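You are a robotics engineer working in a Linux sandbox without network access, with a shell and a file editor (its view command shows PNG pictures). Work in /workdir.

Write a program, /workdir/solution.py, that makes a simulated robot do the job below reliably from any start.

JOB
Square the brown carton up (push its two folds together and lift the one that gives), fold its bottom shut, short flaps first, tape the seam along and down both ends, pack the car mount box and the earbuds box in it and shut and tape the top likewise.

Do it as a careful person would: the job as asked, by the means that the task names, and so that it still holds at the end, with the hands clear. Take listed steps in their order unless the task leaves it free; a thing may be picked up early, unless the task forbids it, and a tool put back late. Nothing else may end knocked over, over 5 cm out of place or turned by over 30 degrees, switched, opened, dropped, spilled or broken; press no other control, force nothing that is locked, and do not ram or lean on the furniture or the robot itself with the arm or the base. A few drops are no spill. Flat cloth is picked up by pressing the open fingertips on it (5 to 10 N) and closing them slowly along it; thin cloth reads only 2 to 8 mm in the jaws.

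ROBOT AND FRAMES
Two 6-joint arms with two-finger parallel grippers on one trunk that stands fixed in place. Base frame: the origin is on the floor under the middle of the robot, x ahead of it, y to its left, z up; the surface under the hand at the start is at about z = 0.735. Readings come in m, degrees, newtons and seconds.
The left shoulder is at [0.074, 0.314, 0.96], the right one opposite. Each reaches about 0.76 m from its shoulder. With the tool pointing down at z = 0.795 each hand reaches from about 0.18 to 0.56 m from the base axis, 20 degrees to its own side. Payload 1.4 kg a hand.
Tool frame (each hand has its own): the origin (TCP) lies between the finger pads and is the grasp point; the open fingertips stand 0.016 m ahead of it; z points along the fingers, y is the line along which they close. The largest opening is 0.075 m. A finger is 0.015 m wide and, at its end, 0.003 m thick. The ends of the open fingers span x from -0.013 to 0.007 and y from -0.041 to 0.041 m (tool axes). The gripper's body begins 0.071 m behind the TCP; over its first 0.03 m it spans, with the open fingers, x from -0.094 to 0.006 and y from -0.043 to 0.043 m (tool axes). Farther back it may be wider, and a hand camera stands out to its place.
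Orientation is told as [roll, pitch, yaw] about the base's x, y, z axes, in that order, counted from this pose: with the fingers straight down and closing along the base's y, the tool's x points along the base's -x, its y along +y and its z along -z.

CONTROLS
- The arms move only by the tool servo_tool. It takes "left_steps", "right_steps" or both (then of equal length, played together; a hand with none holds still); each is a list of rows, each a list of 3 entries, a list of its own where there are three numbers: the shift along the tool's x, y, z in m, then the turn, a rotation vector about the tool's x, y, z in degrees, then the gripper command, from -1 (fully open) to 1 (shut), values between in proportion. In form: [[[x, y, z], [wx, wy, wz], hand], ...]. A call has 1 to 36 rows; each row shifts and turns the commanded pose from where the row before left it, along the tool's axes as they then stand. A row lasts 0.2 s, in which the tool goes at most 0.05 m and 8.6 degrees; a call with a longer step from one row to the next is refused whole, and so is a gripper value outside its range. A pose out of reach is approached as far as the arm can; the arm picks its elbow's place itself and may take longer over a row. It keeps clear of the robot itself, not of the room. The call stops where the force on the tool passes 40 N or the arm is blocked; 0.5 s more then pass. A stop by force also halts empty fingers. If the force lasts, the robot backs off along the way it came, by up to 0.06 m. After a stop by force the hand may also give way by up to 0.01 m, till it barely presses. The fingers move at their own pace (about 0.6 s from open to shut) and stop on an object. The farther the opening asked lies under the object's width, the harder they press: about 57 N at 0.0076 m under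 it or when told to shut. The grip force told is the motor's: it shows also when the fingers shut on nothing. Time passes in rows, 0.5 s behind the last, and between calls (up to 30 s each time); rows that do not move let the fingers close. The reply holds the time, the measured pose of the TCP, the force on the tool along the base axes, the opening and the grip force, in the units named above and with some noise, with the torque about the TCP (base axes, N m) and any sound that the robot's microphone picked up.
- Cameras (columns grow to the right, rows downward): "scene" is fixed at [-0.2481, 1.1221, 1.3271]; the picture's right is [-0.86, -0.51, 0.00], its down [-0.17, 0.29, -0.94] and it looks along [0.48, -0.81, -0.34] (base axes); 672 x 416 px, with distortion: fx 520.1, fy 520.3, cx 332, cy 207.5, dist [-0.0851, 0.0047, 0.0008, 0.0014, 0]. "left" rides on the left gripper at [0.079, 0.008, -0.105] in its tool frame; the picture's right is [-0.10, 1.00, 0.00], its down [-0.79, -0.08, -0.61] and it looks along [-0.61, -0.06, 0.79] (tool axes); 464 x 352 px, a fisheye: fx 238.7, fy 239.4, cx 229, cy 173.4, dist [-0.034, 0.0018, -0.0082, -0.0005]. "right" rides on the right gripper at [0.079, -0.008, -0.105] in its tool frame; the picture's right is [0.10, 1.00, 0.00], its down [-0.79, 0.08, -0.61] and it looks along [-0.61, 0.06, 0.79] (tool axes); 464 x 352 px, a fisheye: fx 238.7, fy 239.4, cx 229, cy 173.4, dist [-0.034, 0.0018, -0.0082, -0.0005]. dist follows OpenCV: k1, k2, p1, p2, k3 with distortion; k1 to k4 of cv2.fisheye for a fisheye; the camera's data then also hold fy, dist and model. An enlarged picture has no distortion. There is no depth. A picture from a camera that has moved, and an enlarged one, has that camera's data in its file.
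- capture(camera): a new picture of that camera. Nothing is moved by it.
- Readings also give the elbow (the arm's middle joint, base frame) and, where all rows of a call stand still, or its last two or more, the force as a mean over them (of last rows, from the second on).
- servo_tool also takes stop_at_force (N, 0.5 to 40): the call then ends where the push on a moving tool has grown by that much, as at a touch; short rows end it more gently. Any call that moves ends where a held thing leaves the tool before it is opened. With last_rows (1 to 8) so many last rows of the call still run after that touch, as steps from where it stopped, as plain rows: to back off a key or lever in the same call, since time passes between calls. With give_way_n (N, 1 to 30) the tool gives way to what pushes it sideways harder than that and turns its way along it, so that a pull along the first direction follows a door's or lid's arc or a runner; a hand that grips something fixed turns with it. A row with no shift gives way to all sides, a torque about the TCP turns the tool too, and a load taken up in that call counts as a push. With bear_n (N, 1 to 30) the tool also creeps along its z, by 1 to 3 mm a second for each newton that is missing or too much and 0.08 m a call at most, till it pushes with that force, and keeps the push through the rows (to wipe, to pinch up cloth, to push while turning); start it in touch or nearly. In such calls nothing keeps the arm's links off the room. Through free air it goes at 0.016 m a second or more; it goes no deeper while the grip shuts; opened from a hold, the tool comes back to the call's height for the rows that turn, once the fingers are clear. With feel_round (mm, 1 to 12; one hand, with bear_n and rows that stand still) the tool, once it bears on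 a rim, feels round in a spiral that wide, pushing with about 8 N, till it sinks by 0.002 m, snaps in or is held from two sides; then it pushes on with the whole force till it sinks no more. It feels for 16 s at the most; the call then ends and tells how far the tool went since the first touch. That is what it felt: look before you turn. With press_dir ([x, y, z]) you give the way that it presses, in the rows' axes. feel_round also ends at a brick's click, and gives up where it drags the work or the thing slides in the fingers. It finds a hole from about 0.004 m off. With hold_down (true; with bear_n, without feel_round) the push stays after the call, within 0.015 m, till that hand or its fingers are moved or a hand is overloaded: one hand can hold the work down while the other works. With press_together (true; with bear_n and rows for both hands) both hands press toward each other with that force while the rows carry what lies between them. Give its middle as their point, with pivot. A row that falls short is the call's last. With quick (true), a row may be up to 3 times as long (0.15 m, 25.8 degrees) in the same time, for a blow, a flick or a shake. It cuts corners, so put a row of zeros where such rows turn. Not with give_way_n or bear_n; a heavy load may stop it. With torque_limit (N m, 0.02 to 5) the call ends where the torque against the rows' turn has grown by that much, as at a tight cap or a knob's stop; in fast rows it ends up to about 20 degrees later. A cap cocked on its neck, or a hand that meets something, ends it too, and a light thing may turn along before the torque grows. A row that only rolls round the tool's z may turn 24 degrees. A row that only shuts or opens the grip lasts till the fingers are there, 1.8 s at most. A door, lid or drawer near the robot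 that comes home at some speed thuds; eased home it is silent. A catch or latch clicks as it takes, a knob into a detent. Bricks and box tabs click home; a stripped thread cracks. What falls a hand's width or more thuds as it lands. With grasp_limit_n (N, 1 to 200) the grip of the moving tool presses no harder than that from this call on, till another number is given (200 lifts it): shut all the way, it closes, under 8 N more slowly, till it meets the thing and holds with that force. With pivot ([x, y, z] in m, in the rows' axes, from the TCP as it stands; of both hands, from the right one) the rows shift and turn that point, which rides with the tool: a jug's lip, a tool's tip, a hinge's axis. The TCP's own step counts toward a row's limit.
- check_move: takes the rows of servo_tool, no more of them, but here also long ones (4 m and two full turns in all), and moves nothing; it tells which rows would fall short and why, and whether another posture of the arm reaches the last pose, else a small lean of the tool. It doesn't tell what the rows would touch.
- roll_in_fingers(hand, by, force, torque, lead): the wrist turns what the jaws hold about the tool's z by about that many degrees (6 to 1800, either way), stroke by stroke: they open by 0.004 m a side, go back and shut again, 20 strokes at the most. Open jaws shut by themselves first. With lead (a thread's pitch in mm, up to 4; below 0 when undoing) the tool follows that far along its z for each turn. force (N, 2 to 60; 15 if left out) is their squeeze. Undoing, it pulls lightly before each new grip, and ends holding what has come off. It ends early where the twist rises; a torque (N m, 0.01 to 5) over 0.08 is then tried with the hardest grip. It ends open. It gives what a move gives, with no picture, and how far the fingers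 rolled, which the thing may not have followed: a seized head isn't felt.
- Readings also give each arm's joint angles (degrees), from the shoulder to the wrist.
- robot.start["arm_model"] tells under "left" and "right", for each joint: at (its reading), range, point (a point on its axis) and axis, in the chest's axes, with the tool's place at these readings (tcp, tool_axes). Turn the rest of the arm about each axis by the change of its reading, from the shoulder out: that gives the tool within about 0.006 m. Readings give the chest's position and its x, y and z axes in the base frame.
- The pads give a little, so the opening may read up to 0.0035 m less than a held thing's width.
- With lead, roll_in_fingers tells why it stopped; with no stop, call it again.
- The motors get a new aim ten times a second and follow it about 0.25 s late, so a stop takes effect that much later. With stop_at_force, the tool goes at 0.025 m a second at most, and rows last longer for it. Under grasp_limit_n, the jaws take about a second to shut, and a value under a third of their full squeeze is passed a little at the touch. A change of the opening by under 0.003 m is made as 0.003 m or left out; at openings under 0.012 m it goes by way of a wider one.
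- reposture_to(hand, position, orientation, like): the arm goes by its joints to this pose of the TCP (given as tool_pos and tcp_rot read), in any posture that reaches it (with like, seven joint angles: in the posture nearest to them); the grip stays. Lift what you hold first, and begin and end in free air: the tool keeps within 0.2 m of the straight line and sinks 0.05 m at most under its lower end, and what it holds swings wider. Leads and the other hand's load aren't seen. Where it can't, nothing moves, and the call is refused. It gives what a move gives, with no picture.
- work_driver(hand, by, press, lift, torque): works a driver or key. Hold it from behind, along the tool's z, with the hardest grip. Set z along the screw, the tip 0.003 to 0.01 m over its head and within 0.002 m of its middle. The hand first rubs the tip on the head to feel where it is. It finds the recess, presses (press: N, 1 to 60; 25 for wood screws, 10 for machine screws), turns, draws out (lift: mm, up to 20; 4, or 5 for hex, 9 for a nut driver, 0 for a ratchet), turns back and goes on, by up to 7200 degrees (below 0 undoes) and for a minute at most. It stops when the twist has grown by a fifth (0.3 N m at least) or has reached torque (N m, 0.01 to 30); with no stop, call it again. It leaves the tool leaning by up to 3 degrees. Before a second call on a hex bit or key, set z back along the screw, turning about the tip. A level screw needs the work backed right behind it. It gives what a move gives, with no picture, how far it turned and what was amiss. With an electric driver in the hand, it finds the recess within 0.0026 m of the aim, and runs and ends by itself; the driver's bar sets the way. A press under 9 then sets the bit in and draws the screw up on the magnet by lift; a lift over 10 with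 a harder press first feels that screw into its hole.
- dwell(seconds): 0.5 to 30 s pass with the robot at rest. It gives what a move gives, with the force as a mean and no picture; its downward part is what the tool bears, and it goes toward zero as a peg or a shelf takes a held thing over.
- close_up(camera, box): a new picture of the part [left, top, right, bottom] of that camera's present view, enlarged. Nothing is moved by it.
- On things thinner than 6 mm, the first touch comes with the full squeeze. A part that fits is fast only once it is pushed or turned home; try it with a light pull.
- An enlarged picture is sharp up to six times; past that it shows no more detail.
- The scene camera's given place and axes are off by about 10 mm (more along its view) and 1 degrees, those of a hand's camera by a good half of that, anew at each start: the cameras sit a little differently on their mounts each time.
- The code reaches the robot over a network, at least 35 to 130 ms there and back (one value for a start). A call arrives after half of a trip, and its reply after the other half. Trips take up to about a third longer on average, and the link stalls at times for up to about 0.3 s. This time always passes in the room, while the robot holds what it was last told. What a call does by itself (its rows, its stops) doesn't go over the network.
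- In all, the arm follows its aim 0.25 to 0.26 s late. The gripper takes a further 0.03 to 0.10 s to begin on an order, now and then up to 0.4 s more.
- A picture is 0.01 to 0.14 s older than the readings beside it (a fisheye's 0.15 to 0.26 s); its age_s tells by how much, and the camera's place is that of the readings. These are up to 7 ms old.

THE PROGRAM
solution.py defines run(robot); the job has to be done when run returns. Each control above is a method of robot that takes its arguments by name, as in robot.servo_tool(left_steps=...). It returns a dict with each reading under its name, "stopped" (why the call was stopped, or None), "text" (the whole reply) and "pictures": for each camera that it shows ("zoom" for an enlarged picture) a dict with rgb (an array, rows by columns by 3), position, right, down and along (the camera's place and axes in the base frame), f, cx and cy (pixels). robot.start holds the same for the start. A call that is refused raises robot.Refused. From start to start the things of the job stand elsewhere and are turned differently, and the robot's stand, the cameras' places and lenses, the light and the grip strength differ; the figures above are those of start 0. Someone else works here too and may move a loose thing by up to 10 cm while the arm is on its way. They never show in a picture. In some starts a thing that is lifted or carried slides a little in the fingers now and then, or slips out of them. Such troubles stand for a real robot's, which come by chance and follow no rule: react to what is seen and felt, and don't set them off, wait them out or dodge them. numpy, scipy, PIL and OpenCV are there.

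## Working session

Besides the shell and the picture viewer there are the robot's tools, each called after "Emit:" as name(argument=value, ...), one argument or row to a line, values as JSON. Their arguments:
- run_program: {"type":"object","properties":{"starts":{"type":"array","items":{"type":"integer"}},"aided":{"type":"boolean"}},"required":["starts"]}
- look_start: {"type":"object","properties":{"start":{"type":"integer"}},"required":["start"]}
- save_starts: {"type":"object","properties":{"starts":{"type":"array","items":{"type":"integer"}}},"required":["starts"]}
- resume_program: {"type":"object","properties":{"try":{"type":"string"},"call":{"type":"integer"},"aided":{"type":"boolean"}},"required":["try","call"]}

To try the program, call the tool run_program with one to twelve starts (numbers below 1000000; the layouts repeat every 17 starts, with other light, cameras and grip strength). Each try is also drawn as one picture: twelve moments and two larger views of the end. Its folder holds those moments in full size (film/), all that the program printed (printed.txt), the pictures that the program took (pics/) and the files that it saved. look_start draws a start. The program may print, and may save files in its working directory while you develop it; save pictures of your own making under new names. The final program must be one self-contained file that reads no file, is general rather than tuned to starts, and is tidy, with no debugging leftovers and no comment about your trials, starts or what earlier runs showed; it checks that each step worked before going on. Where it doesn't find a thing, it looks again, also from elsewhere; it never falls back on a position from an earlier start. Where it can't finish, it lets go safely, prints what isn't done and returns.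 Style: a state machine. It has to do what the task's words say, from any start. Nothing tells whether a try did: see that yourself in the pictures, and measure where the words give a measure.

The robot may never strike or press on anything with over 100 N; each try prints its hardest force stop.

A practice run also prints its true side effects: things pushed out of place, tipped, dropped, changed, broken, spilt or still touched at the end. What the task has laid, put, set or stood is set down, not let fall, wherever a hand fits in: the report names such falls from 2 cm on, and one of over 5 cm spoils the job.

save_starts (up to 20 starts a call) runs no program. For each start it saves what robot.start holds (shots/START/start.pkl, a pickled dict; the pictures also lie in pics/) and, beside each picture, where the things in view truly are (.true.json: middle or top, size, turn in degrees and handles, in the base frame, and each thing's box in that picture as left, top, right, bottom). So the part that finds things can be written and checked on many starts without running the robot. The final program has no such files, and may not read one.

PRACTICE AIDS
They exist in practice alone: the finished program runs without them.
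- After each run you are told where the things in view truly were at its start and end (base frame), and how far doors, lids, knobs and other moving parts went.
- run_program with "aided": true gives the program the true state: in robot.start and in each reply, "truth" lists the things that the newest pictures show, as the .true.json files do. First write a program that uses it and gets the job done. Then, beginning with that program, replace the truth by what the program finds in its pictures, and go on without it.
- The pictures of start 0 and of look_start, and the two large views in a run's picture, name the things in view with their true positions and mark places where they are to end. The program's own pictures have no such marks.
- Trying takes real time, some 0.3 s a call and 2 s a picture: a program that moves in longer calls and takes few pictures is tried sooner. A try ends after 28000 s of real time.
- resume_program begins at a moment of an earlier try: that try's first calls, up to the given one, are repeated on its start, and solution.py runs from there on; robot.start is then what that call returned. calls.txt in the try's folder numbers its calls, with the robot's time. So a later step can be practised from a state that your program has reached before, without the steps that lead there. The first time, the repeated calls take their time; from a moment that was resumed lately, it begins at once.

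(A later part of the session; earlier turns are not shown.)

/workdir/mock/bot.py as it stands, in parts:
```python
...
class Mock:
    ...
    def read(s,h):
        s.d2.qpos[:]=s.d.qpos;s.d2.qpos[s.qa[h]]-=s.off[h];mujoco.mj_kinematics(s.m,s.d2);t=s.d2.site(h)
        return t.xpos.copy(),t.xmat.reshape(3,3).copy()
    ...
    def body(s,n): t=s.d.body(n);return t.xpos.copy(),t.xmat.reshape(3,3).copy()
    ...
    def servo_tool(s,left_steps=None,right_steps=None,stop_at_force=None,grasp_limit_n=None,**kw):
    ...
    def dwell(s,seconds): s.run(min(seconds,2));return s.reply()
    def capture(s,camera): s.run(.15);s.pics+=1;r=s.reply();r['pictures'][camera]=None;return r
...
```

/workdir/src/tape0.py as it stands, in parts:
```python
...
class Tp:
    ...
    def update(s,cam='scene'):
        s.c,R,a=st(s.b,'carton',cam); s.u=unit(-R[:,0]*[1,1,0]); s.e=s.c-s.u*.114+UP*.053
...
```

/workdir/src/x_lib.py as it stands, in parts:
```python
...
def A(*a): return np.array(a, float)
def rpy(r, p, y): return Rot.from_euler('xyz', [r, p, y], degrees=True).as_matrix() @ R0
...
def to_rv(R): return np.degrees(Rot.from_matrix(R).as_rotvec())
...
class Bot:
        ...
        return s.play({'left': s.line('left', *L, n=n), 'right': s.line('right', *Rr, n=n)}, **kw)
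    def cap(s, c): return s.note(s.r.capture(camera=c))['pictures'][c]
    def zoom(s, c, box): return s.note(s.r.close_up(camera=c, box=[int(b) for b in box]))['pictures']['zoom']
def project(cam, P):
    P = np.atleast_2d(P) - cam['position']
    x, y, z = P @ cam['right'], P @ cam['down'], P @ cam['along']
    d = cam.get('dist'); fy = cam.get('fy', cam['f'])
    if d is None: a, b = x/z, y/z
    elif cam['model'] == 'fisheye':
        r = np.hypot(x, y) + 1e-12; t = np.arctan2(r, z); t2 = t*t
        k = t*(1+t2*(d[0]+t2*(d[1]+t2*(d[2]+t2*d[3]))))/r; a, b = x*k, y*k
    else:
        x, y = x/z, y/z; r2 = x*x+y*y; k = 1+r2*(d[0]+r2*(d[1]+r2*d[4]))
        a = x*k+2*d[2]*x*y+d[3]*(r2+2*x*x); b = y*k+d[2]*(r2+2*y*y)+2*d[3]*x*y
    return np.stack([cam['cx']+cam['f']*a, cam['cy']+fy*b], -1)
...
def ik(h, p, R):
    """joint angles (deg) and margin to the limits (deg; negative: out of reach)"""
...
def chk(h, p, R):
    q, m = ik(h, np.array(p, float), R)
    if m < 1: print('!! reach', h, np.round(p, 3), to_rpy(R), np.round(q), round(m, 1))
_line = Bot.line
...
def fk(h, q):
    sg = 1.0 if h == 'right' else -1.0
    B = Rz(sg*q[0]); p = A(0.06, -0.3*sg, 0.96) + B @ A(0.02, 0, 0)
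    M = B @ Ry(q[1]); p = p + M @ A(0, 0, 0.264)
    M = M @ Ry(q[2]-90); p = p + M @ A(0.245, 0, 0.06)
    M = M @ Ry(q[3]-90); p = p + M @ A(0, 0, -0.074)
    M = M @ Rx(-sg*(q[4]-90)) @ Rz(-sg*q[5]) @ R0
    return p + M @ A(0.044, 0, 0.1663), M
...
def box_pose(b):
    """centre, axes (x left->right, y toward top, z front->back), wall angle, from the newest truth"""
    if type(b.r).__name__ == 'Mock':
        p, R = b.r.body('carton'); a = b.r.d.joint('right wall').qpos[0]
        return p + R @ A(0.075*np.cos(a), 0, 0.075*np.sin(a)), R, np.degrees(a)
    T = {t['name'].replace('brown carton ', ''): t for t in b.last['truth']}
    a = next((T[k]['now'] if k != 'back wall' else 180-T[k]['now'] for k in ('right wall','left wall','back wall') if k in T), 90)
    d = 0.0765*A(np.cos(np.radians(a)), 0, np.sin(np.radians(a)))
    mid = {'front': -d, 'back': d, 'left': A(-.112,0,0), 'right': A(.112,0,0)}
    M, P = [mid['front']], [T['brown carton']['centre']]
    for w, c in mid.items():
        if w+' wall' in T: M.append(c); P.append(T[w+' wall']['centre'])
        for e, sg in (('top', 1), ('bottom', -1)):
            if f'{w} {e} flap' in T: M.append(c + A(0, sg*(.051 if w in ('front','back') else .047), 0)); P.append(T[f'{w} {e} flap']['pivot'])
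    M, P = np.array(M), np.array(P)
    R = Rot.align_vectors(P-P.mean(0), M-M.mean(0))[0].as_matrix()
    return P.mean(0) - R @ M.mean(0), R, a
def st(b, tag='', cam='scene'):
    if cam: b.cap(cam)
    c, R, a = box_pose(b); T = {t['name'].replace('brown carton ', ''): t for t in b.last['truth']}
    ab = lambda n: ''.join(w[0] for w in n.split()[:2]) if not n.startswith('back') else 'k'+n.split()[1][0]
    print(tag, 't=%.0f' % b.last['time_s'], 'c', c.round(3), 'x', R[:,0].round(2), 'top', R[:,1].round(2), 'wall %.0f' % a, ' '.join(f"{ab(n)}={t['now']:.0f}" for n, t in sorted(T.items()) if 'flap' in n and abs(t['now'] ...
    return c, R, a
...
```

Emit:
run_program(
  starts=[1,2,3,4],
  aided=true,
)

```text
start 1: the program ran to its end; ended at 100 s after 48 calls; force stops 0; side effects: none; picture: runs/036_start1/film.png
truly, at the start (base frame, m): brown carton middle [0.494, -0.053, 0.743], turned -80.0 degrees; car mount box middle [0.368, 0.131, 0.765], turned 159.0 degrees; brown carton inside top [0.45, -0.06, 0.819], turned -80.0 degrees; earbuds box middle [0.564, 0.208, 0.757], turned -107.0 degrees; brown carton front bottom flap middle [0.407, -0.068, 0.743], turned to 0.0 degrees (shut 90.0, open 0.0); brown carton left bottom flap middle [0.405, -0.032, 0.749], turned to 0.0 degrees (shut 90.0, open 0.0); brown carton back bottom flap middle [0.432, -0.216, 0.752], turned to 0.0 degrees (shut 90.0, open 0.0); brown carton left wall middle [0.489, -0.018, 0.749], turned to 2.0 degrees (shut 90.0, open 0.0); brown carton back wall middle [0.52, -0.201, 0.752], turned to 178.0 degrees (shut 90.0, open 0.0); packing board middle [0.543, -0.145, 0.738], turned -90.0 degrees; brown carton left top flap middle [0.572, -0.004,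 0.749], turned to 0.0 degrees (shut 90.0, open 0.0); brown carton front top flap middle [0.582, -0.038, 0.743], turned to 0.0 degrees (shut 90.0, open 0.0); brown carton back top flap middle [0.607, -0.186, 0.752], turned to 0.0 degrees (shut 90.0, open 0.0)
truly, at the end (base frame, m): brown carton middle [0.494, -0.053, 0.743], turned -80.0 degrees; car mount box middle [0.368, 0.131, 0.765], turned 159.0 degrees; brown carton inside top [0.45, -0.06, 0.819], turned -80.0 degrees; earbuds box middle [0.564, 0.208, 0.757], turned -107.0 degrees; brown carton back wall middle [0.52, -0.201, 0.752], turned to 178.0 degrees (shut 90.0, open 0.0); brown carton back bottom flap middle [0.432, -0.216, 0.752], turned to 0.0 degrees (shut 90.0, open 0.0); brown carton back top flap middle [0.607, -0.186, 0.752], turned to 0.0 degrees (shut 90.0, open 0.0); red tape gun middle [0.538, -0.496, 0.77], turned 10.0 degrees; packing board middle [0.543, -0.145, 0.738], turned -90.0 degrees; brown carton front bottom flap middle [0.407, -0.068, 0.743], turned to 0.0 degrees (shut 90.0, open 0.0); brown carton front top flap middle [0.582, -0.038, 0.743], turned to 0.0 degrees (shut 90.0, open 0.0); brown carton left bottom flap middle [0.405, -0.032, 0.749], turned to 0.0 degrees (shut 90.0, open 0.0); brown carton left wall middle [0.489, -0.018, 0.749], turned to 2.0 degrees (shut 90.0, open 0.0); brown carton left top flap middle [0.572, -0.004, 0.749], turned to 0.0 degrees (shut 90.0, open 0.0)
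truly, parts that move: brown carton front bottom flap turns from 90 (shut) to 0 (open) degrees: 0 at the start, 0 to 0 on the way, 0 at the end; brown carton left bottom flap turns from 90 (shut) to 0 (open) degrees: 0 at the start, 0 to 0 on the way, 0 at the end; brown carton back bottom flap turns from 90 (shut) to 0 (open) degrees: 0 at the start, 0 to 0 on the way, 0 at the end; brown carton left wall turns from 90 (shut) to 0 (open) degrees: 2 at the start, 2 to 2 on the way, 2 at the end; brown carton back wall turns from 90 (shut) to 0 (open) degrees: 178 at the start, 178 to 178 on the way, 178 at the end; brown carton left top flap turns from 90 (shut) to 0 (open) degrees: 0 at the start, 0 to 0 on the way, 0 at the end; brown carton front top flap turns from 90 (shut) to 0 (open) degrees: 0 at the start, 0 to 0 on the way, 0 at the end; brown carton back top flap turns from 90 (shut) to 0 (open) degrees: 0 at the start, 0 to 0 on the way, 0 at the end
130.2325315475464 99.5

start 2: the program ran to its end; ended at 96 s after 48 calls; force stops 0; side effects: none; picture: runs/036_start2/film.png
truly, at the start (base frame, m): brown carton middle [0.44, -0.005, 0.743], turned -91.0 degrees; car mount box middle [0.344, 0.224, 0.765], turned 51.0 degrees; brown carton inside top [0.395, -0.004, 0.819], turned -91.0 degrees; earbuds box middle [0.566, 0.289, 0.757], turned 146.0 degrees; brown carton back bottom flap middle [0.349, -0.153, 0.752], turned to 0.0 degrees (shut 90.0, open 0.0); brown carton front bottom flap middle [0.351, -0.003, 0.743], turned to 0.0 degrees (shut 90.0, open 0.0); brown carton left bottom flap middle [0.355, 0.032, 0.749], turned to 0.0 degrees (shut 90.0, open 0.0); brown carton back wall middle [0.438, -0.155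, 0.752], turned to 178.0 degrees (shut 90.0, open 0.0); brown carton left wall middle [0.44, 0.03, 0.749], turned to 2.0 degrees (shut 90.0, open 0.0); packing board middle [0.489, -0.08, 0.738], turned -91.0 degrees; brown carton back top flap middle [0.527, -0.156, 0.752], turned to 0.0 degrees (shut 90.0, open 0.0); brown carton left top flap middle [0.525, 0.029, 0.749], turned to 0.0 degrees (shut 90.0, open 0.0); brown carton front top flap middle [0.529, -0.006, 0.743], turned to 0.0 degrees (shut 90.0, open 0.0)
truly, at the end (base frame, m): brown carton middle [0.44, -0.005, 0.743], turned -91.0 degrees; car mount box middle [0.344, 0.224, 0.765], turned 51.0 degrees; brown carton inside top [0.395, -0.004, 0.819], turned -91.0 degrees; earbuds box middle [0.566, 0.289, 0.757], turned 146.0 degrees; red tape gun middle [0.478, -0.431, 0.77], turned 9.0 degrees; brown carton back top flap middle [0.527, -0.156, 0.752], turned to 0.0 degrees (shut 90.0, open 0.0); brown carton back wall middle [0.438, -0.155, 0.752], turned to 178.0 degrees (shut 90.0, open 0.0); brown carton left bottom flap middle [0.355, 0.032, 0.749], turned to 0.0 degrees (shut 90.0, open 0.0); brown carton back bottom flap middle [0.349, -0.153, 0.752], turned to 0.0 degrees (shut 90.0, open 0.0); packing board middle [0.489, -0.08, 0.738], turned -91.0 degrees; brown carton left wall middle [0.44, 0.03, 0.749], turned to 2.0 degrees (shut 90.0, open 0.0); brown carton front bottom flap middle [0.351, -0.003, 0.743], turned to 0.0 degrees (shut 90.0, open 0.0); brown carton left top flap middle [0.525, 0.029, 0.749], turned to 0.0 degrees (shut 90.0, open 0.0); brown carton front top flap middle [0.529, -0.006, 0.743], turned to 0.0 degrees (shut 90.0, open 0.0)
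truly, parts that move: brown carton back bottom flap turns from 90 (shut) to 0 (open) degrees: 0 at the start, 0 to 0 on the way, 0 at the end; brown carton front bottom flap turns from 90 (shut) to 0 (open) degrees: 0 at the start, 0 to 0 on the way, 0 at the end; brown carton left bottom flap turns from 90 (shut) to 0 (open) degrees: 0 at the start, 0 to 0 on the way, 0 at the end; brown carton back wall turns from 90 (shut) to 0 (open) degrees: 178 at the start, 178 to 178 on the way, 178 at the end; brown carton left wall turns from 90 (shut) to 0 (open) degrees: 2 at the start, 2 to 2 on the way, 2 at the end; brown carton back top flap turns from 90 (shut) to 0 (open) degrees: 0 at the start, 0 to 0 on the way, 0 at the end; brown carton left top flap turns from 90 (shut) to 0 (open) degrees: 0 at the start, 0 to 0 on the way, 0 at the end; brown carton front top flap turns from 90 (shut) to 0 (open) degrees: 0 at the start, 0 to 0 on the way, 0 at the end
127.74913430213928 96.5

start 3: the program ran to its end; ended at 99 s after 48 calls; force stops 0; side effects: none; picture: runs/036_start3/film.png
truly, at the start (base frame, m): brown carton middle [0.328, -0.148, 0.743], turned -90.0 degrees; car mount box middle [0.257, 0.044, 0.765], turned -131.0 degrees; brown carton inside top [0.284, -0.148, 0.819], turned -90.0 degrees; earbuds box middle [0.46, 0.151, 0.757], turned 121.0 degrees; brown carton back wall middle [0.329, -0.298, 0.752], turned to 178.0 degrees (shut 90.0, open 0.0); packing board middle [0.378, -0.223, 0.738], turned -90.0 degrees; brown carton back bottom flap middle [0.24, -0.298, 0.752], turned to 0.0 degrees (shut 90.0, open 0.0); brown carton back top flap middle [0.417, -0.297, 0.752], turned to 0.0 degrees (shut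 90.0, open 0.0); brown carton left wall middle [0.328, -0.113, 0.749], turned to 2.0 degrees (shut 90.0, open 0.0); brown carton front bottom flap middle [0.24, -0.148, 0.743], turned to 0.0 degrees (shut 90.0, open 0.0); brown carton front top flap middle [0.417, -0.148, 0.743], turned to 0.0 degrees (shut 90.0, open 0.0); brown carton left bottom flap middle [0.243, -0.113, 0.749], turned to 0.0 degrees (shut 90.0, open 0.0); brown carton left top flap middle [0.413, -0.112, 0.749], turned to 0.0 degrees (shut 90.0, open 0.0); short pink lead middle [0.419, 0.588, 0.737]; narrow pink plug middle [0.502, 0.569, 0.739], turned -90.0 degrees; short blue lead middle [0.419, 0.673, 0.737]
truly, at the end (base frame, m): brown carton middle [0.328, -0.148, 0.743], turned -90.0 degrees; car mount box middle [0.257, 0.044, 0.765], turned -131.0 degrees; brown carton inside top [0.284, -0.148, 0.819], turned -90.0 degrees; earbuds box middle [0.46, 0.151, 0.757], turned 121.0 degrees; brown carton back top flap middle [0.417, -0.297, 0.752], turned to 0.0 degrees (shut 90.0, open 0.0); packing board middle [0.378, -0.223, 0.738], turned -90.0 degrees; brown carton back wall middle [0.329, -0.298, 0.752], turned to 178.0 degrees (shut 90.0, open 0.0); brown carton front top flap middle [0.417, -0.148, 0.743], turned to 0.0 degrees (shut 90.0, open 0.0); brown carton left top flap middle [0.413, -0.112, 0.749], turned to 0.0 degrees (shut 90.0, open 0.0); red tape gun middle [0.373, -0.574, 0.77], turned 10.0 degrees; brown carton back bottom flap middle [0.24, -0.298, 0.752], turned to 0.0 degrees (shut 90.0, open 0.0); brown carton left wall middle [0.328, -0.113, 0.749], turned to 2.0 degrees (shut 90.0, open 0.0); carton leaflet middle [0.786, -0.094, 0.868], turned -85.0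 degrees; brown carton front bottom flap middle [0.24, -0.148, 0.743], turned to 0.0 degrees (shut 90.0, open 0.0); brown carton left bottom flap middle [0.243, -0.113, 0.749], turned to 0.0 degrees (shut 90.0, open 0.0); short pink lead middle [0.419, 0.588, 0.737]
truly, parts that move: brown carton back wall turns from 90 (shut) to 0 (open) degrees: 178 at the start, 178 to 178 on the way, 178 at the end; brown carton back bottom flap turns from 90 (shut) to 0 (open) degrees: 0 at the start, 0 to 0 on the way, 0 at the end; brown carton back top flap turns from 90 (shut) to 0 (open) degrees: 0 at the start, 0 to 0 on the way, 0 at the end; brown carton left wall turns from 90 (shut) to 0 (open) degrees: 2 at the start, 2 to 2 on the way, 2 at the end; brown carton front bottom flap turns from 90 (shut) to 0 (open) degrees: 0 at the start, 0 to 0 on the way, 0 at the end; brown carton front top flap turns from 90 (shut) to 0 (open) degrees: 0 at the start, 0 to 0 on the way, 0 at the end; brown carton left bottom flap turns from 90 (shut) to 0 (open) degrees: 0 at the start, 0 to 0 on the way, 0 at the end; brown carton left top flap turns from 90 (shut) to 0 (open) degrees: 0 at the start, 0 to 0 on the way, 0 at the end
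131.97896814346313 99.0

start 4: the program ran to its end; ended at 96 s after 48 calls; force stops 0; side effects: none; picture: runs/036_start4/film.png
truly, at the start (base frame, m): brown carton middle [0.335, -0.168, 0.743], turned -101.0 degrees; car mount box middle [0.334, 0.076, 0.765], turned -123.0 degrees; brown carton inside top [0.291, -0.16, 0.819], turned -101.0 degrees; earbuds box middle [0.406, 0.219, 0.757], turned 39.0 degrees; brown carton back wall middle [0.307, -0.316, 0.752], turned to 178.0 degrees (shut 90.0, open 0.0); brown carton back bottom flap middle [0.22, -0.299, 0.752], turned to 0.0 degrees (shut 90.0, open 0.0); brown carton left wall middle [0.341, -0.134, 0.749], turned to 2.0 degrees (shut 90.0, open 0.0); brown carton back top flap middle [0.394, -0.332, 0.752], turned to 0.0 degrees (shut 90.0, open 0.0); brown carton front bottom flap middle [0.247, -0.152, 0.743], turned to 0.0 degrees (shut 90.0, open 0.0); packing board middle [0.393, -0.18, 0.738], turned -89.0 degrees; brown carton left bottom flap middle [0.258, -0.118, 0.749], turned to 0.0 degrees (shut 90.0, open 0.0); brown carton front top flap middle [0.422, -0.185, 0.743], turned to 0.0 degrees (shut 90.0, open 0.0); brown carton left top flap middle [0.425, -0.149, 0.749], turned to 0.0 degrees (shut 90.0, open 0.0); red tape gun middle [0.391, -0.531, 0.77], turned 11.0 degrees
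truly, at the end (base frame, m): brown carton middle [0.335, -0.168, 0.743], turned -101.0 degrees; car mount box middle [0.334, 0.076, 0.765], turned -123.0 degrees; brown carton inside top [0.291, -0.16, 0.819], turned -101.0 degrees; earbuds box middle [0.406, 0.219, 0.757], turned 39.0 degrees; brown carton back top flap middle [0.394, -0.332, 0.752], turned to 0.0 degrees (shut 90.0, open 0.0); brown carton front top flap middle [0.422, -0.185, 0.743], turned to 0.0 degrees (shut 90.0, open 0.0); brown carton left top flap middle [0.425, -0.149, 0.749], turned to 0.0 degrees (shut 90.0, open 0.0); packing board middle [0.393, -0.18, 0.738], turned -89.0 degrees; brown carton back wall middle [0.307, -0.316, 0.752], turned to 178.0 degrees (shut 90.0, open 0.0); red tape gun middle [0.391, -0.531, 0.77], turned 11.0 degrees; carton leaflet middle [0.766, -0.205, 0.868], turned -92.0 degrees; brown carton left wall middle [0.341, -0.134, 0.749], turned to 2.0 degrees (shut 90.0, open 0.0); brown carton back bottom flap middle [0.22, -0.299, 0.752], turned to 0.0 degrees (shut 90.0, open 0.0); brown carton front bottom flap middle [0.247, -0.152, 0.743], turned to 0.0 degrees (shut 90.0, open 0.0); brown carton left bottom flap middle [0.258, -0.118, 0.749], turned to 0.0 degrees (shut 90.0, open 0.0)
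truly, parts that move: brown carton back wall turns from 90 (shut) to 0 (open) degrees: 178 at the start, 178 to 178 on the way, 178 at the end; brown carton back bottom flap turns from 90 (shut) to 0 (open) degrees: 0 at the start, 0 to 0 on the way, 0 at the end; brown carton left wall turns from 90 (shut) to 0 (open) degrees: 2 at the start, 2 to 2 on the way, 2 at the end; brown carton back top flap turns from 90 (shut) to 0 (open) degrees: 0 at the start, 0 to 0 on the way, 0 at the end; brown carton front bottom flap turns from 90 (shut) to 0 (open) degrees: 0 at the start, 0 to 0 on the way, 0 at the end; brown carton left bottom flap turns from 90 (shut) to 0 (open) degrees: 0 at the start, 0 to 0 on the way, 0 at the end; brown carton front top flap turns from 90 (shut) to 0 (open) degrees: 0 at the start, 0 to 0 on the way, 0 at the end; brown carton left top flap turns from 90 (shut) to 0 (open) degrees: 0 at the start, 0 to 0 on the way, 0 at the end
126.40007591247559 95.8
```

```bash
cd /workdir; ls -la --time-style=full-iso runs/036*/log.txt runs/036*/solution.py; tail -n1 runs/036*/printed.txt
```

```text
-rw-r--r-- 1 agent agent 36894 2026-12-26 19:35:22.748453271 +0000 runs/036_start1/log.txt
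-rw-r--r-- 1 agent agent 12808 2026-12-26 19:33:11.794409496 +0000 runs/036_start1/solution.py
-rw-r--r-- 1 agent agent 36967 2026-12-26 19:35:18.944418814 +0000 runs/036_start2/log.txt
-rw-r--r-- 1 agent agent 12808 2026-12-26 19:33:10.476485543 +0000 runs/036_start2/solution.py
-rw-r--r-- 1 agent agent 36878 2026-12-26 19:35:22.780418976 +0000 runs/036_start3/log.txt
-rw-r--r-- 1 agent agent 12808 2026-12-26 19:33:09.995834589 +0000 runs/036_start3/solution.py
-rw-r--r-- 1 agent agent 36881 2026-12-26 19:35:17.352418747 +0000 runs/036_start4/log.txt
-rw-r--r-- 1 agent agent 12808 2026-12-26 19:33:10.127865904 +0000 runs/036_start4/solution.py
==> runs/036_start1/printed.txt <==
130.2325315475464 99.5

==> runs/036_start2/printed.txt <==
127.74913430213928 96.5

==> runs/036_start3/printed.txt <==
131.97896814346313 99.0

==> runs/036_start4/printed.txt <==
126.40007591247559 95.8
```

```bash
cd /workdir; cat > src/fit2.py <<'E'
exec(open('/workdir/src/x_lib.py').read())
import glob
def jac(h,q,at=A(0,0,0)):
    p0,Ra=fk(h,q); J=np.zeros((6,6))
    for i in range(6):
        p1,Rb=fk(h,q+np.eye(6)[i]*.05); J[:3,i]=(p1+Rb@at-p0-Ra@at)/np.radians(.05); J[3:,i]=np.radians(to_rv(Rb@Ra.T))/np.radians(.05)
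    return J
for f in sorted(glob.glob('runs/036*/log.txt')):
    Ls=[eval(l) for l in open(f)]
    for h in ('left','right'):
        D=[]
        for L in Ls:
            r=L[h]; qm=ik(h,np.array(r['tool_pos']),rpy(*r['tcp_rot']))[0]; qc,m=ik(h,np.array(r['cmd']),rpy(*r['rot']))
            D.append(np.r_[qm-qc,jac(h,qm,A(-.03,0,-.08))[2],jac(h,qm).T@np.r_[r['wrist_force'],r['torque']]])
        D=np.array(D).reshape(16,3,-1); mid=(D[:,1]+D[:,2])/2; half=abs(D[:,1]-D[:,2])/2
        print(f[5:15],h[0],'band',np.median(half[:,:6],0).round(2),'mid',mid[:,:6].mean(0).round(2),'sd',mid[:,:6].std(0).round(2),'tau band',np.median(half[:,12:],0).round(2))
        print('      slope',np.array([np.polyfit(mid[:,6+i],mid[:,i],1) for i in (1,2,3,4)]).round(2).tolist())
E
python3 src/fit2.py
```

```text
036_start1 l band [0.28 0.66 0.59 0.43 0.55 0.36] mid [ 0.    0.37 -0.07 -0.12 -0.    0.01] sd [0.09 0.14 0.19 0.21 0.11 0.14] tau band [0.13 0.31 0.57 0.24 0.09 0.05]
      slope [[0.22, 0.44], [-2.86, -0.94], [2.47, 0.06], [-0.41, 0.0]]
036_start1 r band [0.21 0.72 0.61 0.54 0.59 0.46] mid [ 0.06  0.21  0.01 -0.01  0.09  0.1 ] sd [0.08 0.16 0.2  0.21 0.1  0.1 ] tau band [0.2  0.3  0.62 0.3  0.08 0.06]
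      slope [[1.07, 0.57], [-1.37, -0.37], [0.35, 0.01], [-1.46, 0.11]]
036_start2 l band [0.27 0.58 0.6  0.71 0.43 0.48] mid [-0.01  0.34 -0.01 -0.13 -0.05 -0.1 ] sd [0.13 0.18 0.22 0.21 0.17 0.13] tau band [0.27 0.43 0.89 0.47 0.1  0.06]
      slope [[-1.16, -0.0], [-2.99, -0.92], [3.05, 0.09], [-1.79, -0.04]]
036_start2 r band [0.24 0.8  0.5  0.54 0.48 0.42] mid [ 0.02  0.26  0.07 -0.1  -0.01  0.08] sd [0.11 0.14 0.18 0.21 0.14 0.09] tau band [0.2  0.34 0.69 0.35 0.14 0.05]
      slope [[0.58, 0.46], [-0.98, -0.2], [0.75, -0.07], [-0.93, -0.0]]
036_start3 l band [0.23 0.7  0.58 0.61 0.47 0.42] mid [ 0.07  0.18  0.14 -0.05  0.01  0.01] sd [0.19 0.25 0.19 0.27 0.16 0.24] tau band [0.21 0.25 0.77 0.47 0.11 0.05]
      slope [[0.01, 0.18], [-1.54, -0.33], [0.17, -0.03], [0.69, 0.0]]
036_start3 r band [0.3  0.66 0.48 0.57 0.52 0.39] mid [ 0.07  0.23  0.16 -0.16  0.05  0.02] sd [0.1  0.18 0.23 0.21 0.12 0.1 ] tau band [0.35 0.29 0.84 0.5  0.1  0.05]
      slope [[0.01, 0.23], [-0.73, -0.05], [-0.03, -0.16], [-1.08, 0.06]]
036_start4 l band [0.22 0.65 0.56 0.63 0.55 0.42] mid [-0.01  0.3   0.01 -0.1   0.   -0.02] sd [0.14 0.13 0.18 0.2  0.11 0.21] tau band [0.24 0.4  0.71 0.33 0.1  0.04]
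      slope [[-0.4, 0.18], [-0.51, -0.14], [-0.67, -0.15], [-1.52, 0.02]]
036_start4 r band [0.16 0.76 0.63 0.52 0.58 0.47] mid [ 0.05  0.21  0.08 -0.06  0.05  0.09] sd [0.12 0.14 0.19 0.24 0.12 0.13] tau band [0.38 0.27 0.94 0.55 0.09 0.07]
      slope [[0.7, 0.44], [-1.95, -0.47], [1.16, -0.01], [-0.57, 0.06]]
```

```bash
mkdir -p /workdir/p; cd /workdir; cat > p/00_base.py <<'E'
"""Squares a flat carton up, tapes its bottom, packs two boxes in it and tapes its top."""
import itertools
from collections import namedtuple

import cv2
import numpy as np
from scipy import ndimage, optimize
from scipy.spatial.transform import Rotation


# ---------------------------------------------------------------- geometry (m, degrees)

def vec(*values):
    return np.array(values, float)


X, Y, UP, ZERO = vec(1, 0, 0), vec(0, 1, 0), vec(0, 0, 1), vec(0, 0, 0)
TOOL_DOWN = np.diag([-1.0, 1.0, -1.0])


def sin(angle):
    return np.sin(np.radians(angle))


def cos(angle):
    return np.cos(np.radians(angle))


def atan2(y, x):
    return np.degrees(np.arctan2(y, x))


def wrap(angle, period=360):
    return (angle + period / 2) % period - period / 2


def norm(v):
    return float(np.linalg.norm(v))


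def unit(v):
    return np.asarray(v, float) / norm(v)


def cross(a, b):
    return vec(a[1] * b[2] - a[2] * b[1], a[2] * b[0] - a[0] * b[2], a[0] * b[1] - a[1] * b[0])


def level(v):
    return v * vec(1, 1, 0)


def heading(angle):
    return vec(cos(angle), sin(angle), 0)


def turn(rotvec):
    return cv2.Rodrigues(np.radians(np.asarray(rotvec, float)))[0]


def rotvec(R):
    return np.degrees(Rotation.from_matrix(R).as_rotvec())


def rpy(roll, pitch, yaw):
    return turn(UP * yaw) @ turn(Y * pitch) @ turn(X * roll) @ TOOL_DOWN


def frame(z, x=None, y=None):
    """Axes with the given z, and x or y as near as can be to the one given."""
    z = unit(z)
    x = unit(x - z * (x @ z)) if y is None else unit(cross(y, z))
    return np.stack([x, cross(z, x), z], 1)
E
cat > p/10_arm.py <<'E'


# ---------------------------------------------------------------- the arms

JOINT_LOW, JOINT_HIGH = vec(-148, -88, 2, -88, 2, -118), vec(173, 118, 175, 88, 178, 118)
STIFFNESS = vec(80, 80, 80, 10, 10, 10)          # N m / rad
DEAD_BAND = vec(.25, .7, .57, .55, .53, .43)     # degrees of command that friction swallows
LOAD_FRICTION = 0.2                              # and this share of the load's deflection
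DROOP = vec(0, .28, .05, -.1, 0, 0)
TIP = vec(0, 0, .016)
OPEN, SHUT = -1.0, 1.0

# A place for the point `at` of the tool, which pushes on the world with `push` when it is there.
Goal = namedtuple('Goal', 'p R grip push at', defaults=(None, ZERO, TIP))


class Trouble(Exception):
    """A step did not come out as it should."""


def gap(width):
    """The gripper command for an opening."""
    return float(np.clip(1 - 2 * width / .075, OPEN, SHUT))


class Arm:
    """One soft arm. It plans in true joint angles and adds what load, push and friction take."""

    def __init__(self, name, reply):
        self.name = name
        self.side = 1.0 if name == 'left' else -1.0
        self.shoulder = vec(.06, .3 * self.side, .96)
        self.offset = np.zeros(6)       # true joint angles less those read
        self.trim = np.zeros(6)
        self.lag = np.zeros(6)
        self.weight, self.weight_at = 0.0, ZERO
        self.grip = OPEN
        self.read(reply)
        self.resync()

    def chain(self, q):
        """The TCP's pose, and a point on each joint's axis and that axis."""
        links = ((-self.side * UP, 0, vec(.02, 0, 0)), (Y, 0, vec(0, 0, .264)),
                 (Y, -90, vec(.245, 0, .06)), (Y, -90, vec(0, 0, -.074)),
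                 (self.side * X, -90, ZERO), (self.side * UP, 0, vec(-.044, 0, -.1663)))
        p, R, points, axes = self.shoulder, np.eye(3), [], []
        for angle, (axis, zero, link) in zip(q, links):
            points.append(p)
            axes.append(R @ axis)
            R = R @ turn(axis * (angle + zero))
            p = p + R @ link
        return p, R @ TOOL_DOWN, np.array(points), np.array(axes)

    def fk(self, q):
        return self.chain(q)[:2]

    def ik(self, p, R):
        """Joint angles for a pose of the TCP, and the degrees left to the nearest limit."""
        wrist = p + R @ vec(-.044, 0, -.1663) - self.shoulder
        azimuth = atan2(wrist[1], wrist[0])
        local = turn(-UP * azimuth) @ R
        pitch = atan2(-local[0, 2], -local[2, 2])
        roll = np.degrees(np.arcsin(np.clip(local[1, 2], -1, 1)))
        rest = (turn(Y * pitch) @ turn(X * roll)).T @ local @ TOOL_DOWN
        out, up = np.hypot(*wrist[:2]) - .02 + .074 * sin(pitch), wrist[2] + .074 * cos(pitch)
        upper, fore = .264, np.hypot(.245, .06)
        stretch = (out ** 2 + up ** 2 - upper ** 2 - fore ** 2) / (2 * upper * fore)
        bend = np.degrees(np.arccos(np.clip(stretch, -1, 1)))
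        q2 = atan2(out, up) - atan2(fore * sin(bend), upper + fore * cos(bend))
        q3 = bend + atan2(.06, .245)
        q = vec(-self.side * azimuth, q2, q3, wrap(pitch + 180 - q2 - q3), 90 + self.side * roll,
                self.side * atan2(rest[1, 0], rest[0, 0]))
        elbow = bend - 12 if stretch < 1 else -12 - 100 * (stretch - 1)
        return q, min((q - JOINT_LOW).min(), (JOINT_HIGH - q).min(), elbow)

    def joints(self, goal):
        return self.ik(goal.p - goal.R @ goal.at, goal.R)[0]

    def deflection(self, q, force, at):
        """Degrees by which each joint's command must lead for the point `at` to exert a force."""
        p, R, points, axes = self.chain(q)
        return np.degrees(np.cross(axes, p + R @ at - points) @ force / STIFFNESS)

    def read(self, reply):
        self.read_pose = np.array(reply[self.name + '_tool_pos']), rpy(*reply[self.name + '_tcp_rot'])
        self.read_joints = self.ik(*self.read_pose)[0]
        self.opening = reply[self.name + '_opening']
        self.force = np.array(reply[self.name + '_wrist_force'])

    def pose(self, at=TIP):
        """Where the point `at` of the tool has got to, and the tool's axes."""
        p, R = self.fk(self.read_joints + self.offset)
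        return p + R @ at, R

    def resync(self):
        """After a stop the robot's commanded pose is the measured one."""
        self.command = self.read_pose
        self.q = self.read_joints + self.offset
        self.lead = np.zeros(6)

    def row(self, q, lead, grip):
        """The servo row to the joint angles q, with `lead` more for a push."""
        self.lag = np.clip(self.lag + (q + lead - self.q - self.lead) / .4, -1, 1)
        self.q, self.lead, self.grip = q, lead, grip
        bent = lead + self.deflection(q, UP * self.weight, self.weight_at)
        aim = q - self.offset - DROOP + self.trim + bent
        aim += self.lag * (DEAD_BAND + LOAD_FRICTION * abs(bent))
        p, R = self.fk(np.clip(aim, JOINT_LOW + 1.5, JOINT_HIGH - 1.5))
        p0, R0 = self.command
        shift, spin = R0.T @ (p - p0), rotvec(R0.T @ R)
        share = 1 / max(1, norm(shift) / .049, norm(spin) / 8.4)
        self.command = p0 + R0 @ shift * share, R0 @ turn(spin * share)
        return [(shift * share).tolist(), (spin * share).tolist(), float(grip)]

    def leg(self, q0, goal, shares, by_joints):
        """Joint angles along a straight line to the goal, in space or in the joints."""
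        if by_joints:
            q1 = self.joints(goal)
            return [q0 + (q1 - q0) * s for s in shares]
        p, R = self.fk(q0)
        p, spin = p + R @ goal.at, rotvec(R.T @ goal.R)
        return [self.joints(goal._replace(p=p + (goal.p - p) * s, R=R @ turn(spin * s)))
                for s in shares]

    def duration(self, q0, lead0, goal, by_joints, speed):
        """Rows that a leg takes at a speed in m/s."""
        poses = [self.fk(q) for q in self.leg(q0, goal, np.linspace(0, 1, 5), by_joints)]
        far = sum(norm(b[0] + b[1] @ goal.at - a[0] - a[1] @ goal.at) for a, b in zip(poses, poses[1:]))
        tcp = sum(norm(b[0] - a[0]) for a, b in zip(poses, poses[1:]))
        spin = sum(norm(rotvec(a[1].T @ b[1])) for a, b in zip(poses, poses[1:]))
        lead = self.deflection(self.joints(goal), goal.push, goal.at)
        return int(np.ceil(max(1, far / speed / .2, tcp / .04, spin / min(7.5, 3 + speed * 40),
                               abs(lead - lead0).max() / 3.5)))


class Body:
    """Both arms, moved together through lists of goals."""

    def __init__(self, robot):
        self.robot = robot
        self.left, self.right = self.arms = Arm('left', robot.start), Arm('right', robot.start)
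        self.time, self.sounds = 0.0, ''

    def note(self, reply):
        self.time = reply.get('time_s', self.time)
        self.sounds += str(reply.get('heard', ''))
        for arm in self.arms:
            if arm.name + '_tool_pos' in reply:
                arm.read(reply)
        return reply

    def play(self, plans, **options):
        """Runs (joints, lead, grip) points; returns False if the robot stopped short."""
        for first in range(0, len(next(iter(plans.values()))), 36):
            rows = {arm.name + '_steps': [arm.row(*point) for point in plan[first:first + 36]]
                    for arm, plan in plans.items()}
            reply = self.note(self.robot.servo_tool(**rows, **options))
            if reply['stopped'] or 'commanded pose is now the measured' in reply['text']:
                for arm in plans:
                    arm.resync()
                return False
        return True

    def move(self, routes, speed=.15, by_joints=False, **options):
        """routes: for each arm a goal or a list of them; the arms pass their goals in step."""
        routes = {arm: [route] if isinstance(route, Goal) else route for arm, route in routes.items()}
        plans = {arm: [(arm.q, arm.lead, arm.grip)] for arm in routes}
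        for k in range(max(map(len, routes.values()))):
            goals = {arm: route[min(k, len(route) - 1)] for arm, route in routes.items()}
            count = max(arm.duration(*plans[arm][-1][:2], goal, by_joints, speed)
                        for arm, goal in goals.items())
            shares = np.arange(1, count + 1) / count
            for arm, goal in goals.items():
                q0, lead0, grip = plans[arm][-1]
                path = arm.leg(q0, goal, shares, by_joints)
                lead = arm.deflection(path[-1], goal.push, goal.at)
                grip = grip if goal.grip is None else goal.grip
                plans[arm] += [(q, lead0 + (lead - lead0) * s, grip) for q, s in zip(path, shares)]
        return self.play({arm: plan[1:] for arm, plan in plans.items()}, **options)

    def settle(self, *arms):
        """In free air: takes out what is left between the planned and the reached angles."""
        for arm in arms:
            error = arm.q - arm.read_joints - arm.offset
            arm.trim = np.clip(arm.trim + .8 * error, -6, 6)
            arm.lag = np.clip(arm.lag + error / .4, -1, 1)
        self.play({arm: [(arm.q, arm.lead, arm.grip)] for arm in arms})

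    def grip(self, arm, grip, rows=4, **options):
        self.play({arm: [(arm.q, arm.lead, grip)] * rows}, **options)

    def wait(self, seconds):
        self.note(self.robot.dwell(seconds=seconds))
E
cat > p/dev.py <<'E'


# ---------------------------------------------------------------- DEV ONLY
import pickle, base64, time as _time
np.set_printoptions(precision=3, suppress=True, linewidth=220)
TRUTH = {}
def to_rpy(R): return Rotation.from_matrix(R @ TOOL_DOWN).as_euler('xyz', degrees=True)
_note = Body.note
def _dev_note(self, reply):
    _note(self, reply); self.last = reply
    if 'truth' in reply:
        self.fresh = {t['name'].replace('brown carton ', ''): t for t in reply['truth'] or []}; TRUTH.update(self.fresh)
    if reply.get('heard'): print('HEARD', self.time, reply['heard'])
    if reply.get('stopped'): print('STOPPED', self.time, reply['stopped'])
    odd = [l for l in reply['text'].split('\n') if not l.startswith(('left_', 'right_', 'time_s', 'chest', 'heard', 'left joints allow', 'right joints allow', 'truth'))]
    if odd and 'pictures' not in reply or odd and not reply['pictures']: print('TEXT', self.time, odd)
    return reply
Body.note = _dev_note
_joints = Arm.joints
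_warned = set()
def _dev_joints(self, goal):
    q, m = self.ik(goal.p - goal.R @ goal.at, goal.R)
    key = (self.name, *np.round(goal.p / .04))
    if m < 2 and key not in _warned: _warned.add(key); print('!! reach', self.name, goal.p, to_rpy(goal.R).round(), q.round(), round(m, 1))
    return q
Arm.joints = _dev_joints
_play = Body.play
def _dev_play(self, plans, **o):
    ok = _play(self, plans, **o)
    if type(self.robot).__name__ != 'Mock':
        open('state.txt', 'a').write(repr((self.time, {a.name: base64.b64encode(pickle.dumps(a.__dict__)).decode() for a in self.arms})) + '\n')
    return ok
Body.play = _dev_play
def restore(body):
    body.note(body.robot.start)
    for t, d in globals().get('STATES', []):
        if t <= body.time + .01:
            for a in body.arms: a.__dict__.update(pickle.loads(base64.b64decode(d[a.name])))
    for L in globals().get('RESUME', []):
        if all(np.allclose(L[a.name]['tool_pos'], a.read_pose[0], atol=.002) for a in body.arms):
            for a in body.arms: a.command = (np.array(L[a.name]['cmd']), rpy(*L[a.name]['rot'])); a.grip = L[a.name]['g']
    body.note(body.robot.start)
def cap(b, c='scene'): return b.note(b.robot.capture(camera=c))['pictures'][c]
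def pin_project(cam, P):
    P = np.atleast_2d(P) - cam['position']
    x, y, z = P @ cam['right'], P @ cam['down'], P @ cam['along']
    d = cam.get('dist'); fy = cam.get('fy', cam['f'])
    if d is None: a, b = x/z, y/z
    elif cam['model'] == 'fisheye':
        r = np.hypot(x, y) + 1e-12; t = np.arctan2(r, z); t2 = t*t
        k = t*(1+t2*(d[0]+t2*(d[1]+t2*(d[2]+t2*d[3]))))/r; a, b = x*k, y*k
    else:
        x, y = x/z, y/z; r2 = x*x+y*y; k = 1+r2*(d[0]+r2*(d[1]+r2*d[4]))
        a = x*k+2*d[2]*x*y+d[3]*(r2+2*x*x); b = y*k+d[2]*(r2+2*y*y)+2*d[3]*x*y
    return np.stack([cam['cx']+cam['f']*a, cam['cy']+fy*b], -1)
def zoom_at(b, cam, P, half=60):
    c = cap(b, cam); u, v = pin_project(c, P)[0]; H, W = c['rgb'].shape[:2]
    u = np.clip(u, half, W-half); v = np.clip(v, half, H-half)
    return b.note(b.robot.close_up(camera=cam, box=[int(x) for x in (u-half, v-half, u+half, v+half)]))
def true_carton(b):
    """centre, axes (x left->right, y toward top, z front->back), wall angle, flaps"""
    if type(b.robot).__name__ == 'Mock':
        p, R = b.robot.body('carton'); a = b.robot.d.joint('right wall').qpos[0]
        return p + R @ vec(0.075*np.cos(a), 0, 0.075*np.sin(a)), R, np.degrees(a), {}
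    if 'brown carton' not in b.fresh or sum('wall' in k or 'flap' in k for k in b.fresh) < 3: cap(b)
    T = b.fresh
    if 'brown carton' not in T: return None
    a = next((T[k]['now'] if k != 'back wall' else 180-T[k]['now'] for k in ('right wall','left wall','back wall') if k in T), 90)
    d = 0.0765*vec(cos(a), 0, sin(a))
    mid = {'front': -d, 'back': d, 'left': vec(-.112,0,0), 'right': vec(.112,0,0)}
    M, P = [mid['front']], [T['brown carton']['centre']]
    for w, c in mid.items():
        if w+' wall' in T: M.append(c); P.append(T[w+' wall']['centre'])
        for e, sg in (('top', 1), ('bottom', -1)):
            if f'{w} {e} flap' in T: M.append(c + vec(0, sg*(.051 if w in ('front','back') else .047), 0)); P.append(T[f'{w} {e} flap']['pivot'])
    M, P = np.array(M), np.array(P)
    R = Rotation.align_vectors(P-P.mean(0), M-M.mean(0))[0].as_matrix()
    ab = lambda n: ''.join(w[0] for w in n.split()[:2]) if not n.startswith('back') else 'k'+n.split()[1][0]
    return P.mean(0) - R @ M.mean(0), R, a, {ab(n): round(t['now']) for n, t in sorted(T.items()) if 'flap' in n and abs(t['now']) > .9}
def st(b, tag=''):
    c, R, a, f = true_carton(b)
    print(tag, 't=%.0f' % b.time, 'c', c, 'x', R[:,0].round(2), 'top', R[:,1].round(2), 'wall %.0f' % a, f)
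    return c, R, a
def show(b, tag, *arms):
    for a in arms or b.arms:
        p, R = a.pose(); p1, R1 = a.fk(a.q)
        print(tag, 't=%.1f' % b.time, a.name[0], 'tip', p, 'rpy', to_rpy(R).round(), 'err', ((p - p1 - R1 @ TIP)*1000).round(), 'F', a.force, 'o', a.opening, 'q', a.read_joints.round())
E
cat > mk.sh <<'E'
#!/bin/bash
# mk.sh "script ..." [run prefix whose saved state is restored]
cd /workdir; cat p/[0-9]*.py p/dev.py > solution.py
if [ -n "$2" ]; then
  f=$(find runs/$2* -name state.txt | head -1); g=$(find runs/$2* -name log.txt | head -1)
  if [ -n "$f" ]; then python3 - $f ${3:-1e9} >> solution.py <<'P'
import sys
L=[eval(l) for l in open(sys.argv[1])]; L=[x for x in L if x[0]<=float(sys.argv[2])+.01]
print('STATES=',repr(L[-1:]))
P
  else (echo "RESUME=["; sed 's/$/,/' $g; echo "]") >> solution.py; fi
fi
cat $1 >> solution.py; python3 -m py_compile solution.py
E
cat > src/t1.py <<'E'
if __name__ == '__main__':
    import pickle
    s=pickle.load(open('shots/0/start.pkl','rb'))
    ns={}; exec(open('src/x_lib.py').read(),ns)
    for h in ('left','right'):
        a=Arm(h,s); print(a.read_joints,s[h+'_joint angles'])
        q=vec(20,10,100,30,60,40); print(a.fk(q)[0],ns['fk'](h,q)[0],abs(a.fk(q)[1]-ns['fk'](h,q)[1]).max(), a.ik(*a.fk(q)))
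        p,R=a.fk(q); print(a.deflection(q,vec(1,2,3),TIP), ns['ik'](h,*ns['bear'](h,p,R,vec(1,2,3)))[0]-q)
E
./mk.sh src/t1.py; python3 solution.py; cat runs/035_start0/calls.txt | tail -26 | head -12
```

```text
[-45.914   22.8193  82.3732  73.6623  91.2605 -45.6281] [-45.9, 22.8, 0.0, 82.4, 73.6, 91.3, -45.6]
[0.4196 0.0546 1.0147] [0.4196 0.0546 1.0147] 1.8474805019152996e-16 (array([ 20.,  10., 100.,  30.,  60.,  40.]), np.float64(58.0))
[-0.7064 -0.8744 -0.8235 -2.2379  0.4156  0.1787] [-0.7064 -0.8746 -0.8232 -2.032   0.3804  0.1629]
[-23.2478   6.1771 104.3612  69.5896  91.2464 -22.7521] [-23.3, 6.2, 0.0, 104.3, 69.6, 91.2, -22.8]
[ 0.4196 -0.0546  1.0147] [ 0.4196 -0.0546  1.0147] 1.8474805019152996e-16 (array([ 20.,  10., 100.,  30.,  60.,  40.]), np.float64(58.0))
[ 0.3398 -0.8312 -1.035  -3.7152 -2.0972  0.8923] [ 0.3392 -0.8317 -1.035  -3.3757 -1.9066  0.8114]
170 285.4 s close_up
171 285.6 s capture
172 287.2 s servo_tool
173 290.3 s servo_tool
174 293.6 s servo_tool
175 295.3 s servo_tool
176 298.1 s servo_tool
177 298.2 s capture
178 300.1 s servo_tool
179 303.2 s servo_tool
180 303.3 s capture
181 305.1 s servo_tool
```

```bash
cd /workdir; cat > src/tape1.py <<'E'
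ROLL=vec(.1935,.034,0)
def lean(u,sg,be,pit=0):
    return turn(u*-pit)@frame(-sg*u*sin(be)-UP*cos(be),x=sg*u)
def gunR(u,psi):
    nose=-UP*cos(psi)-u*sin(psi); return frame(cross(u,UP),x=nose)
def true_roller(b):
    if 'red tape gun' not in b.fresh: cap(b)
    t=b.fresh.get('red tape gun')
    if not t: return None
    h=np.array(t['handles'][0]); d=np.array(t['centre'])-h; psi=atan2(-d[1],-d[2])-10.9
    return h+gunR(Y,psi)@vec(.2235,.034,0)+vec(d[0]*2.3,0,0)
class Stroke:
    def __init__(s,b): s.b=b; s.I=np.zeros(3); s.update()
    def update(s):
        s.c,R,a=st(s.b,'carton'); s.u=unit(level(-R[:,0])); s.e=s.c-s.u*.114+UP*.053; s.B=np.stack([s.u,UP,cross(s.u,UP)],1)
    def at(s): return (s.b.right.pose(ROLL)[0]-s.e)@s.B
    def step(s,x,z,psi,Fs=0,Fz=0,speed=.04,tag=''):
        b=s.b; m=s.at(); free=vec(x is not None,z is not None,1)
        t=vec(m[0] if x is None else x,m[1] if z is None else z,0); s.I*=free
        b.move({b.right:Goal(s.e+s.B@(t+s.I),gunR(s.u,psi),SHUT,s.u*Fs+UP*Fz,ROLL)},speed)
        m=s.at(); s.I=np.clip(s.I+.6*(t-m)*free,-.03,.03)
        r=true_roller(b); c=true_carton(b); Rm=b.right.pose()[1]
        print(tag,b.time,'aim',(t*1000).round()[:2],psi,'F',Fs,Fz,'got',(m*1000).round(),'rot err',(rotvec(Rm@gunR(s.u,psi).T)@s.B).round(),'true',None if r is None else ((r-s.e)@s.B*1000).round(),'I',(s.I*1000).round(),'F',b.right.force@s.B.round(),'carton',((c[0]-s.c)@s.B*1000).round())
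        return m
E
cat src/tape1.py > src/e22.py; cat >> src/e22.py <<'E'
def run(robot):
    b=Body(robot); restore(b); L,Rt=b.arms; Rt.weight,Rt.weight_at=6,vec(.08,-.01,0)
    T=Stroke(b); c,u=T.c,T.u
    H=lambda dz,F:Goal(c+u*.05+UP*(.053+dz),lean(u,1,55,20),0.,-UP*F)
    b.move({L:H(.04,0),Rt:Goal(T.e-u*.05-UP*.045,gunR(u,-45),SHUT,ZERO,ROLL)}); show(b,'hover'); b.settle(L,Rt); b.settle(L,Rt); show(b,'settled'); print(Rt.trim,L.trim)
    b.move({L:[H(0,3),H(0,12)]},.05); show(b,'held',L); T.update()
    T.step(-.025,-.045,-45); T.step(-.012,-.045,-45,3); T.step(None,-.045,-45,5,tag='wall')
    for z in (-.033,-.021,-.009): m=T.step(None,z,-45,5,2)
    s0=m[0]
    for k in range(6):
        m=T.step(s0+.004,.0+.005*k,-42+3*k,2.5,2,tag='corner')
        if m[0]>s0+.008: break
    T.step(s0+.02,m[1],-20,2,0)
    T.step(s0+.025,None,-10,3,-4,tag='top')
    for x in (.025,.04,.06): T.step(x,None,0,3,-6)
    b.move({L:H(0,0)},.05); b.move({L:H(.06,0)})
    b.move({L:Goal(vec(.45,.45,1.05),rpy(0,-40,0),OPEN)},by_joints=True); zoom_at(b,'scene',T.c+UP*.03,50)
    T.update()
    for x,psi in ((.1,15),(.14,30),(.18,45),(.205,55)): T.step(x,None,psi,3,-6,speed=.06)
    zoom_at(b,'scene',T.c+UP*.03,50)
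E
./mk.sh src/e22.py 035
```

```text
(no output)
```

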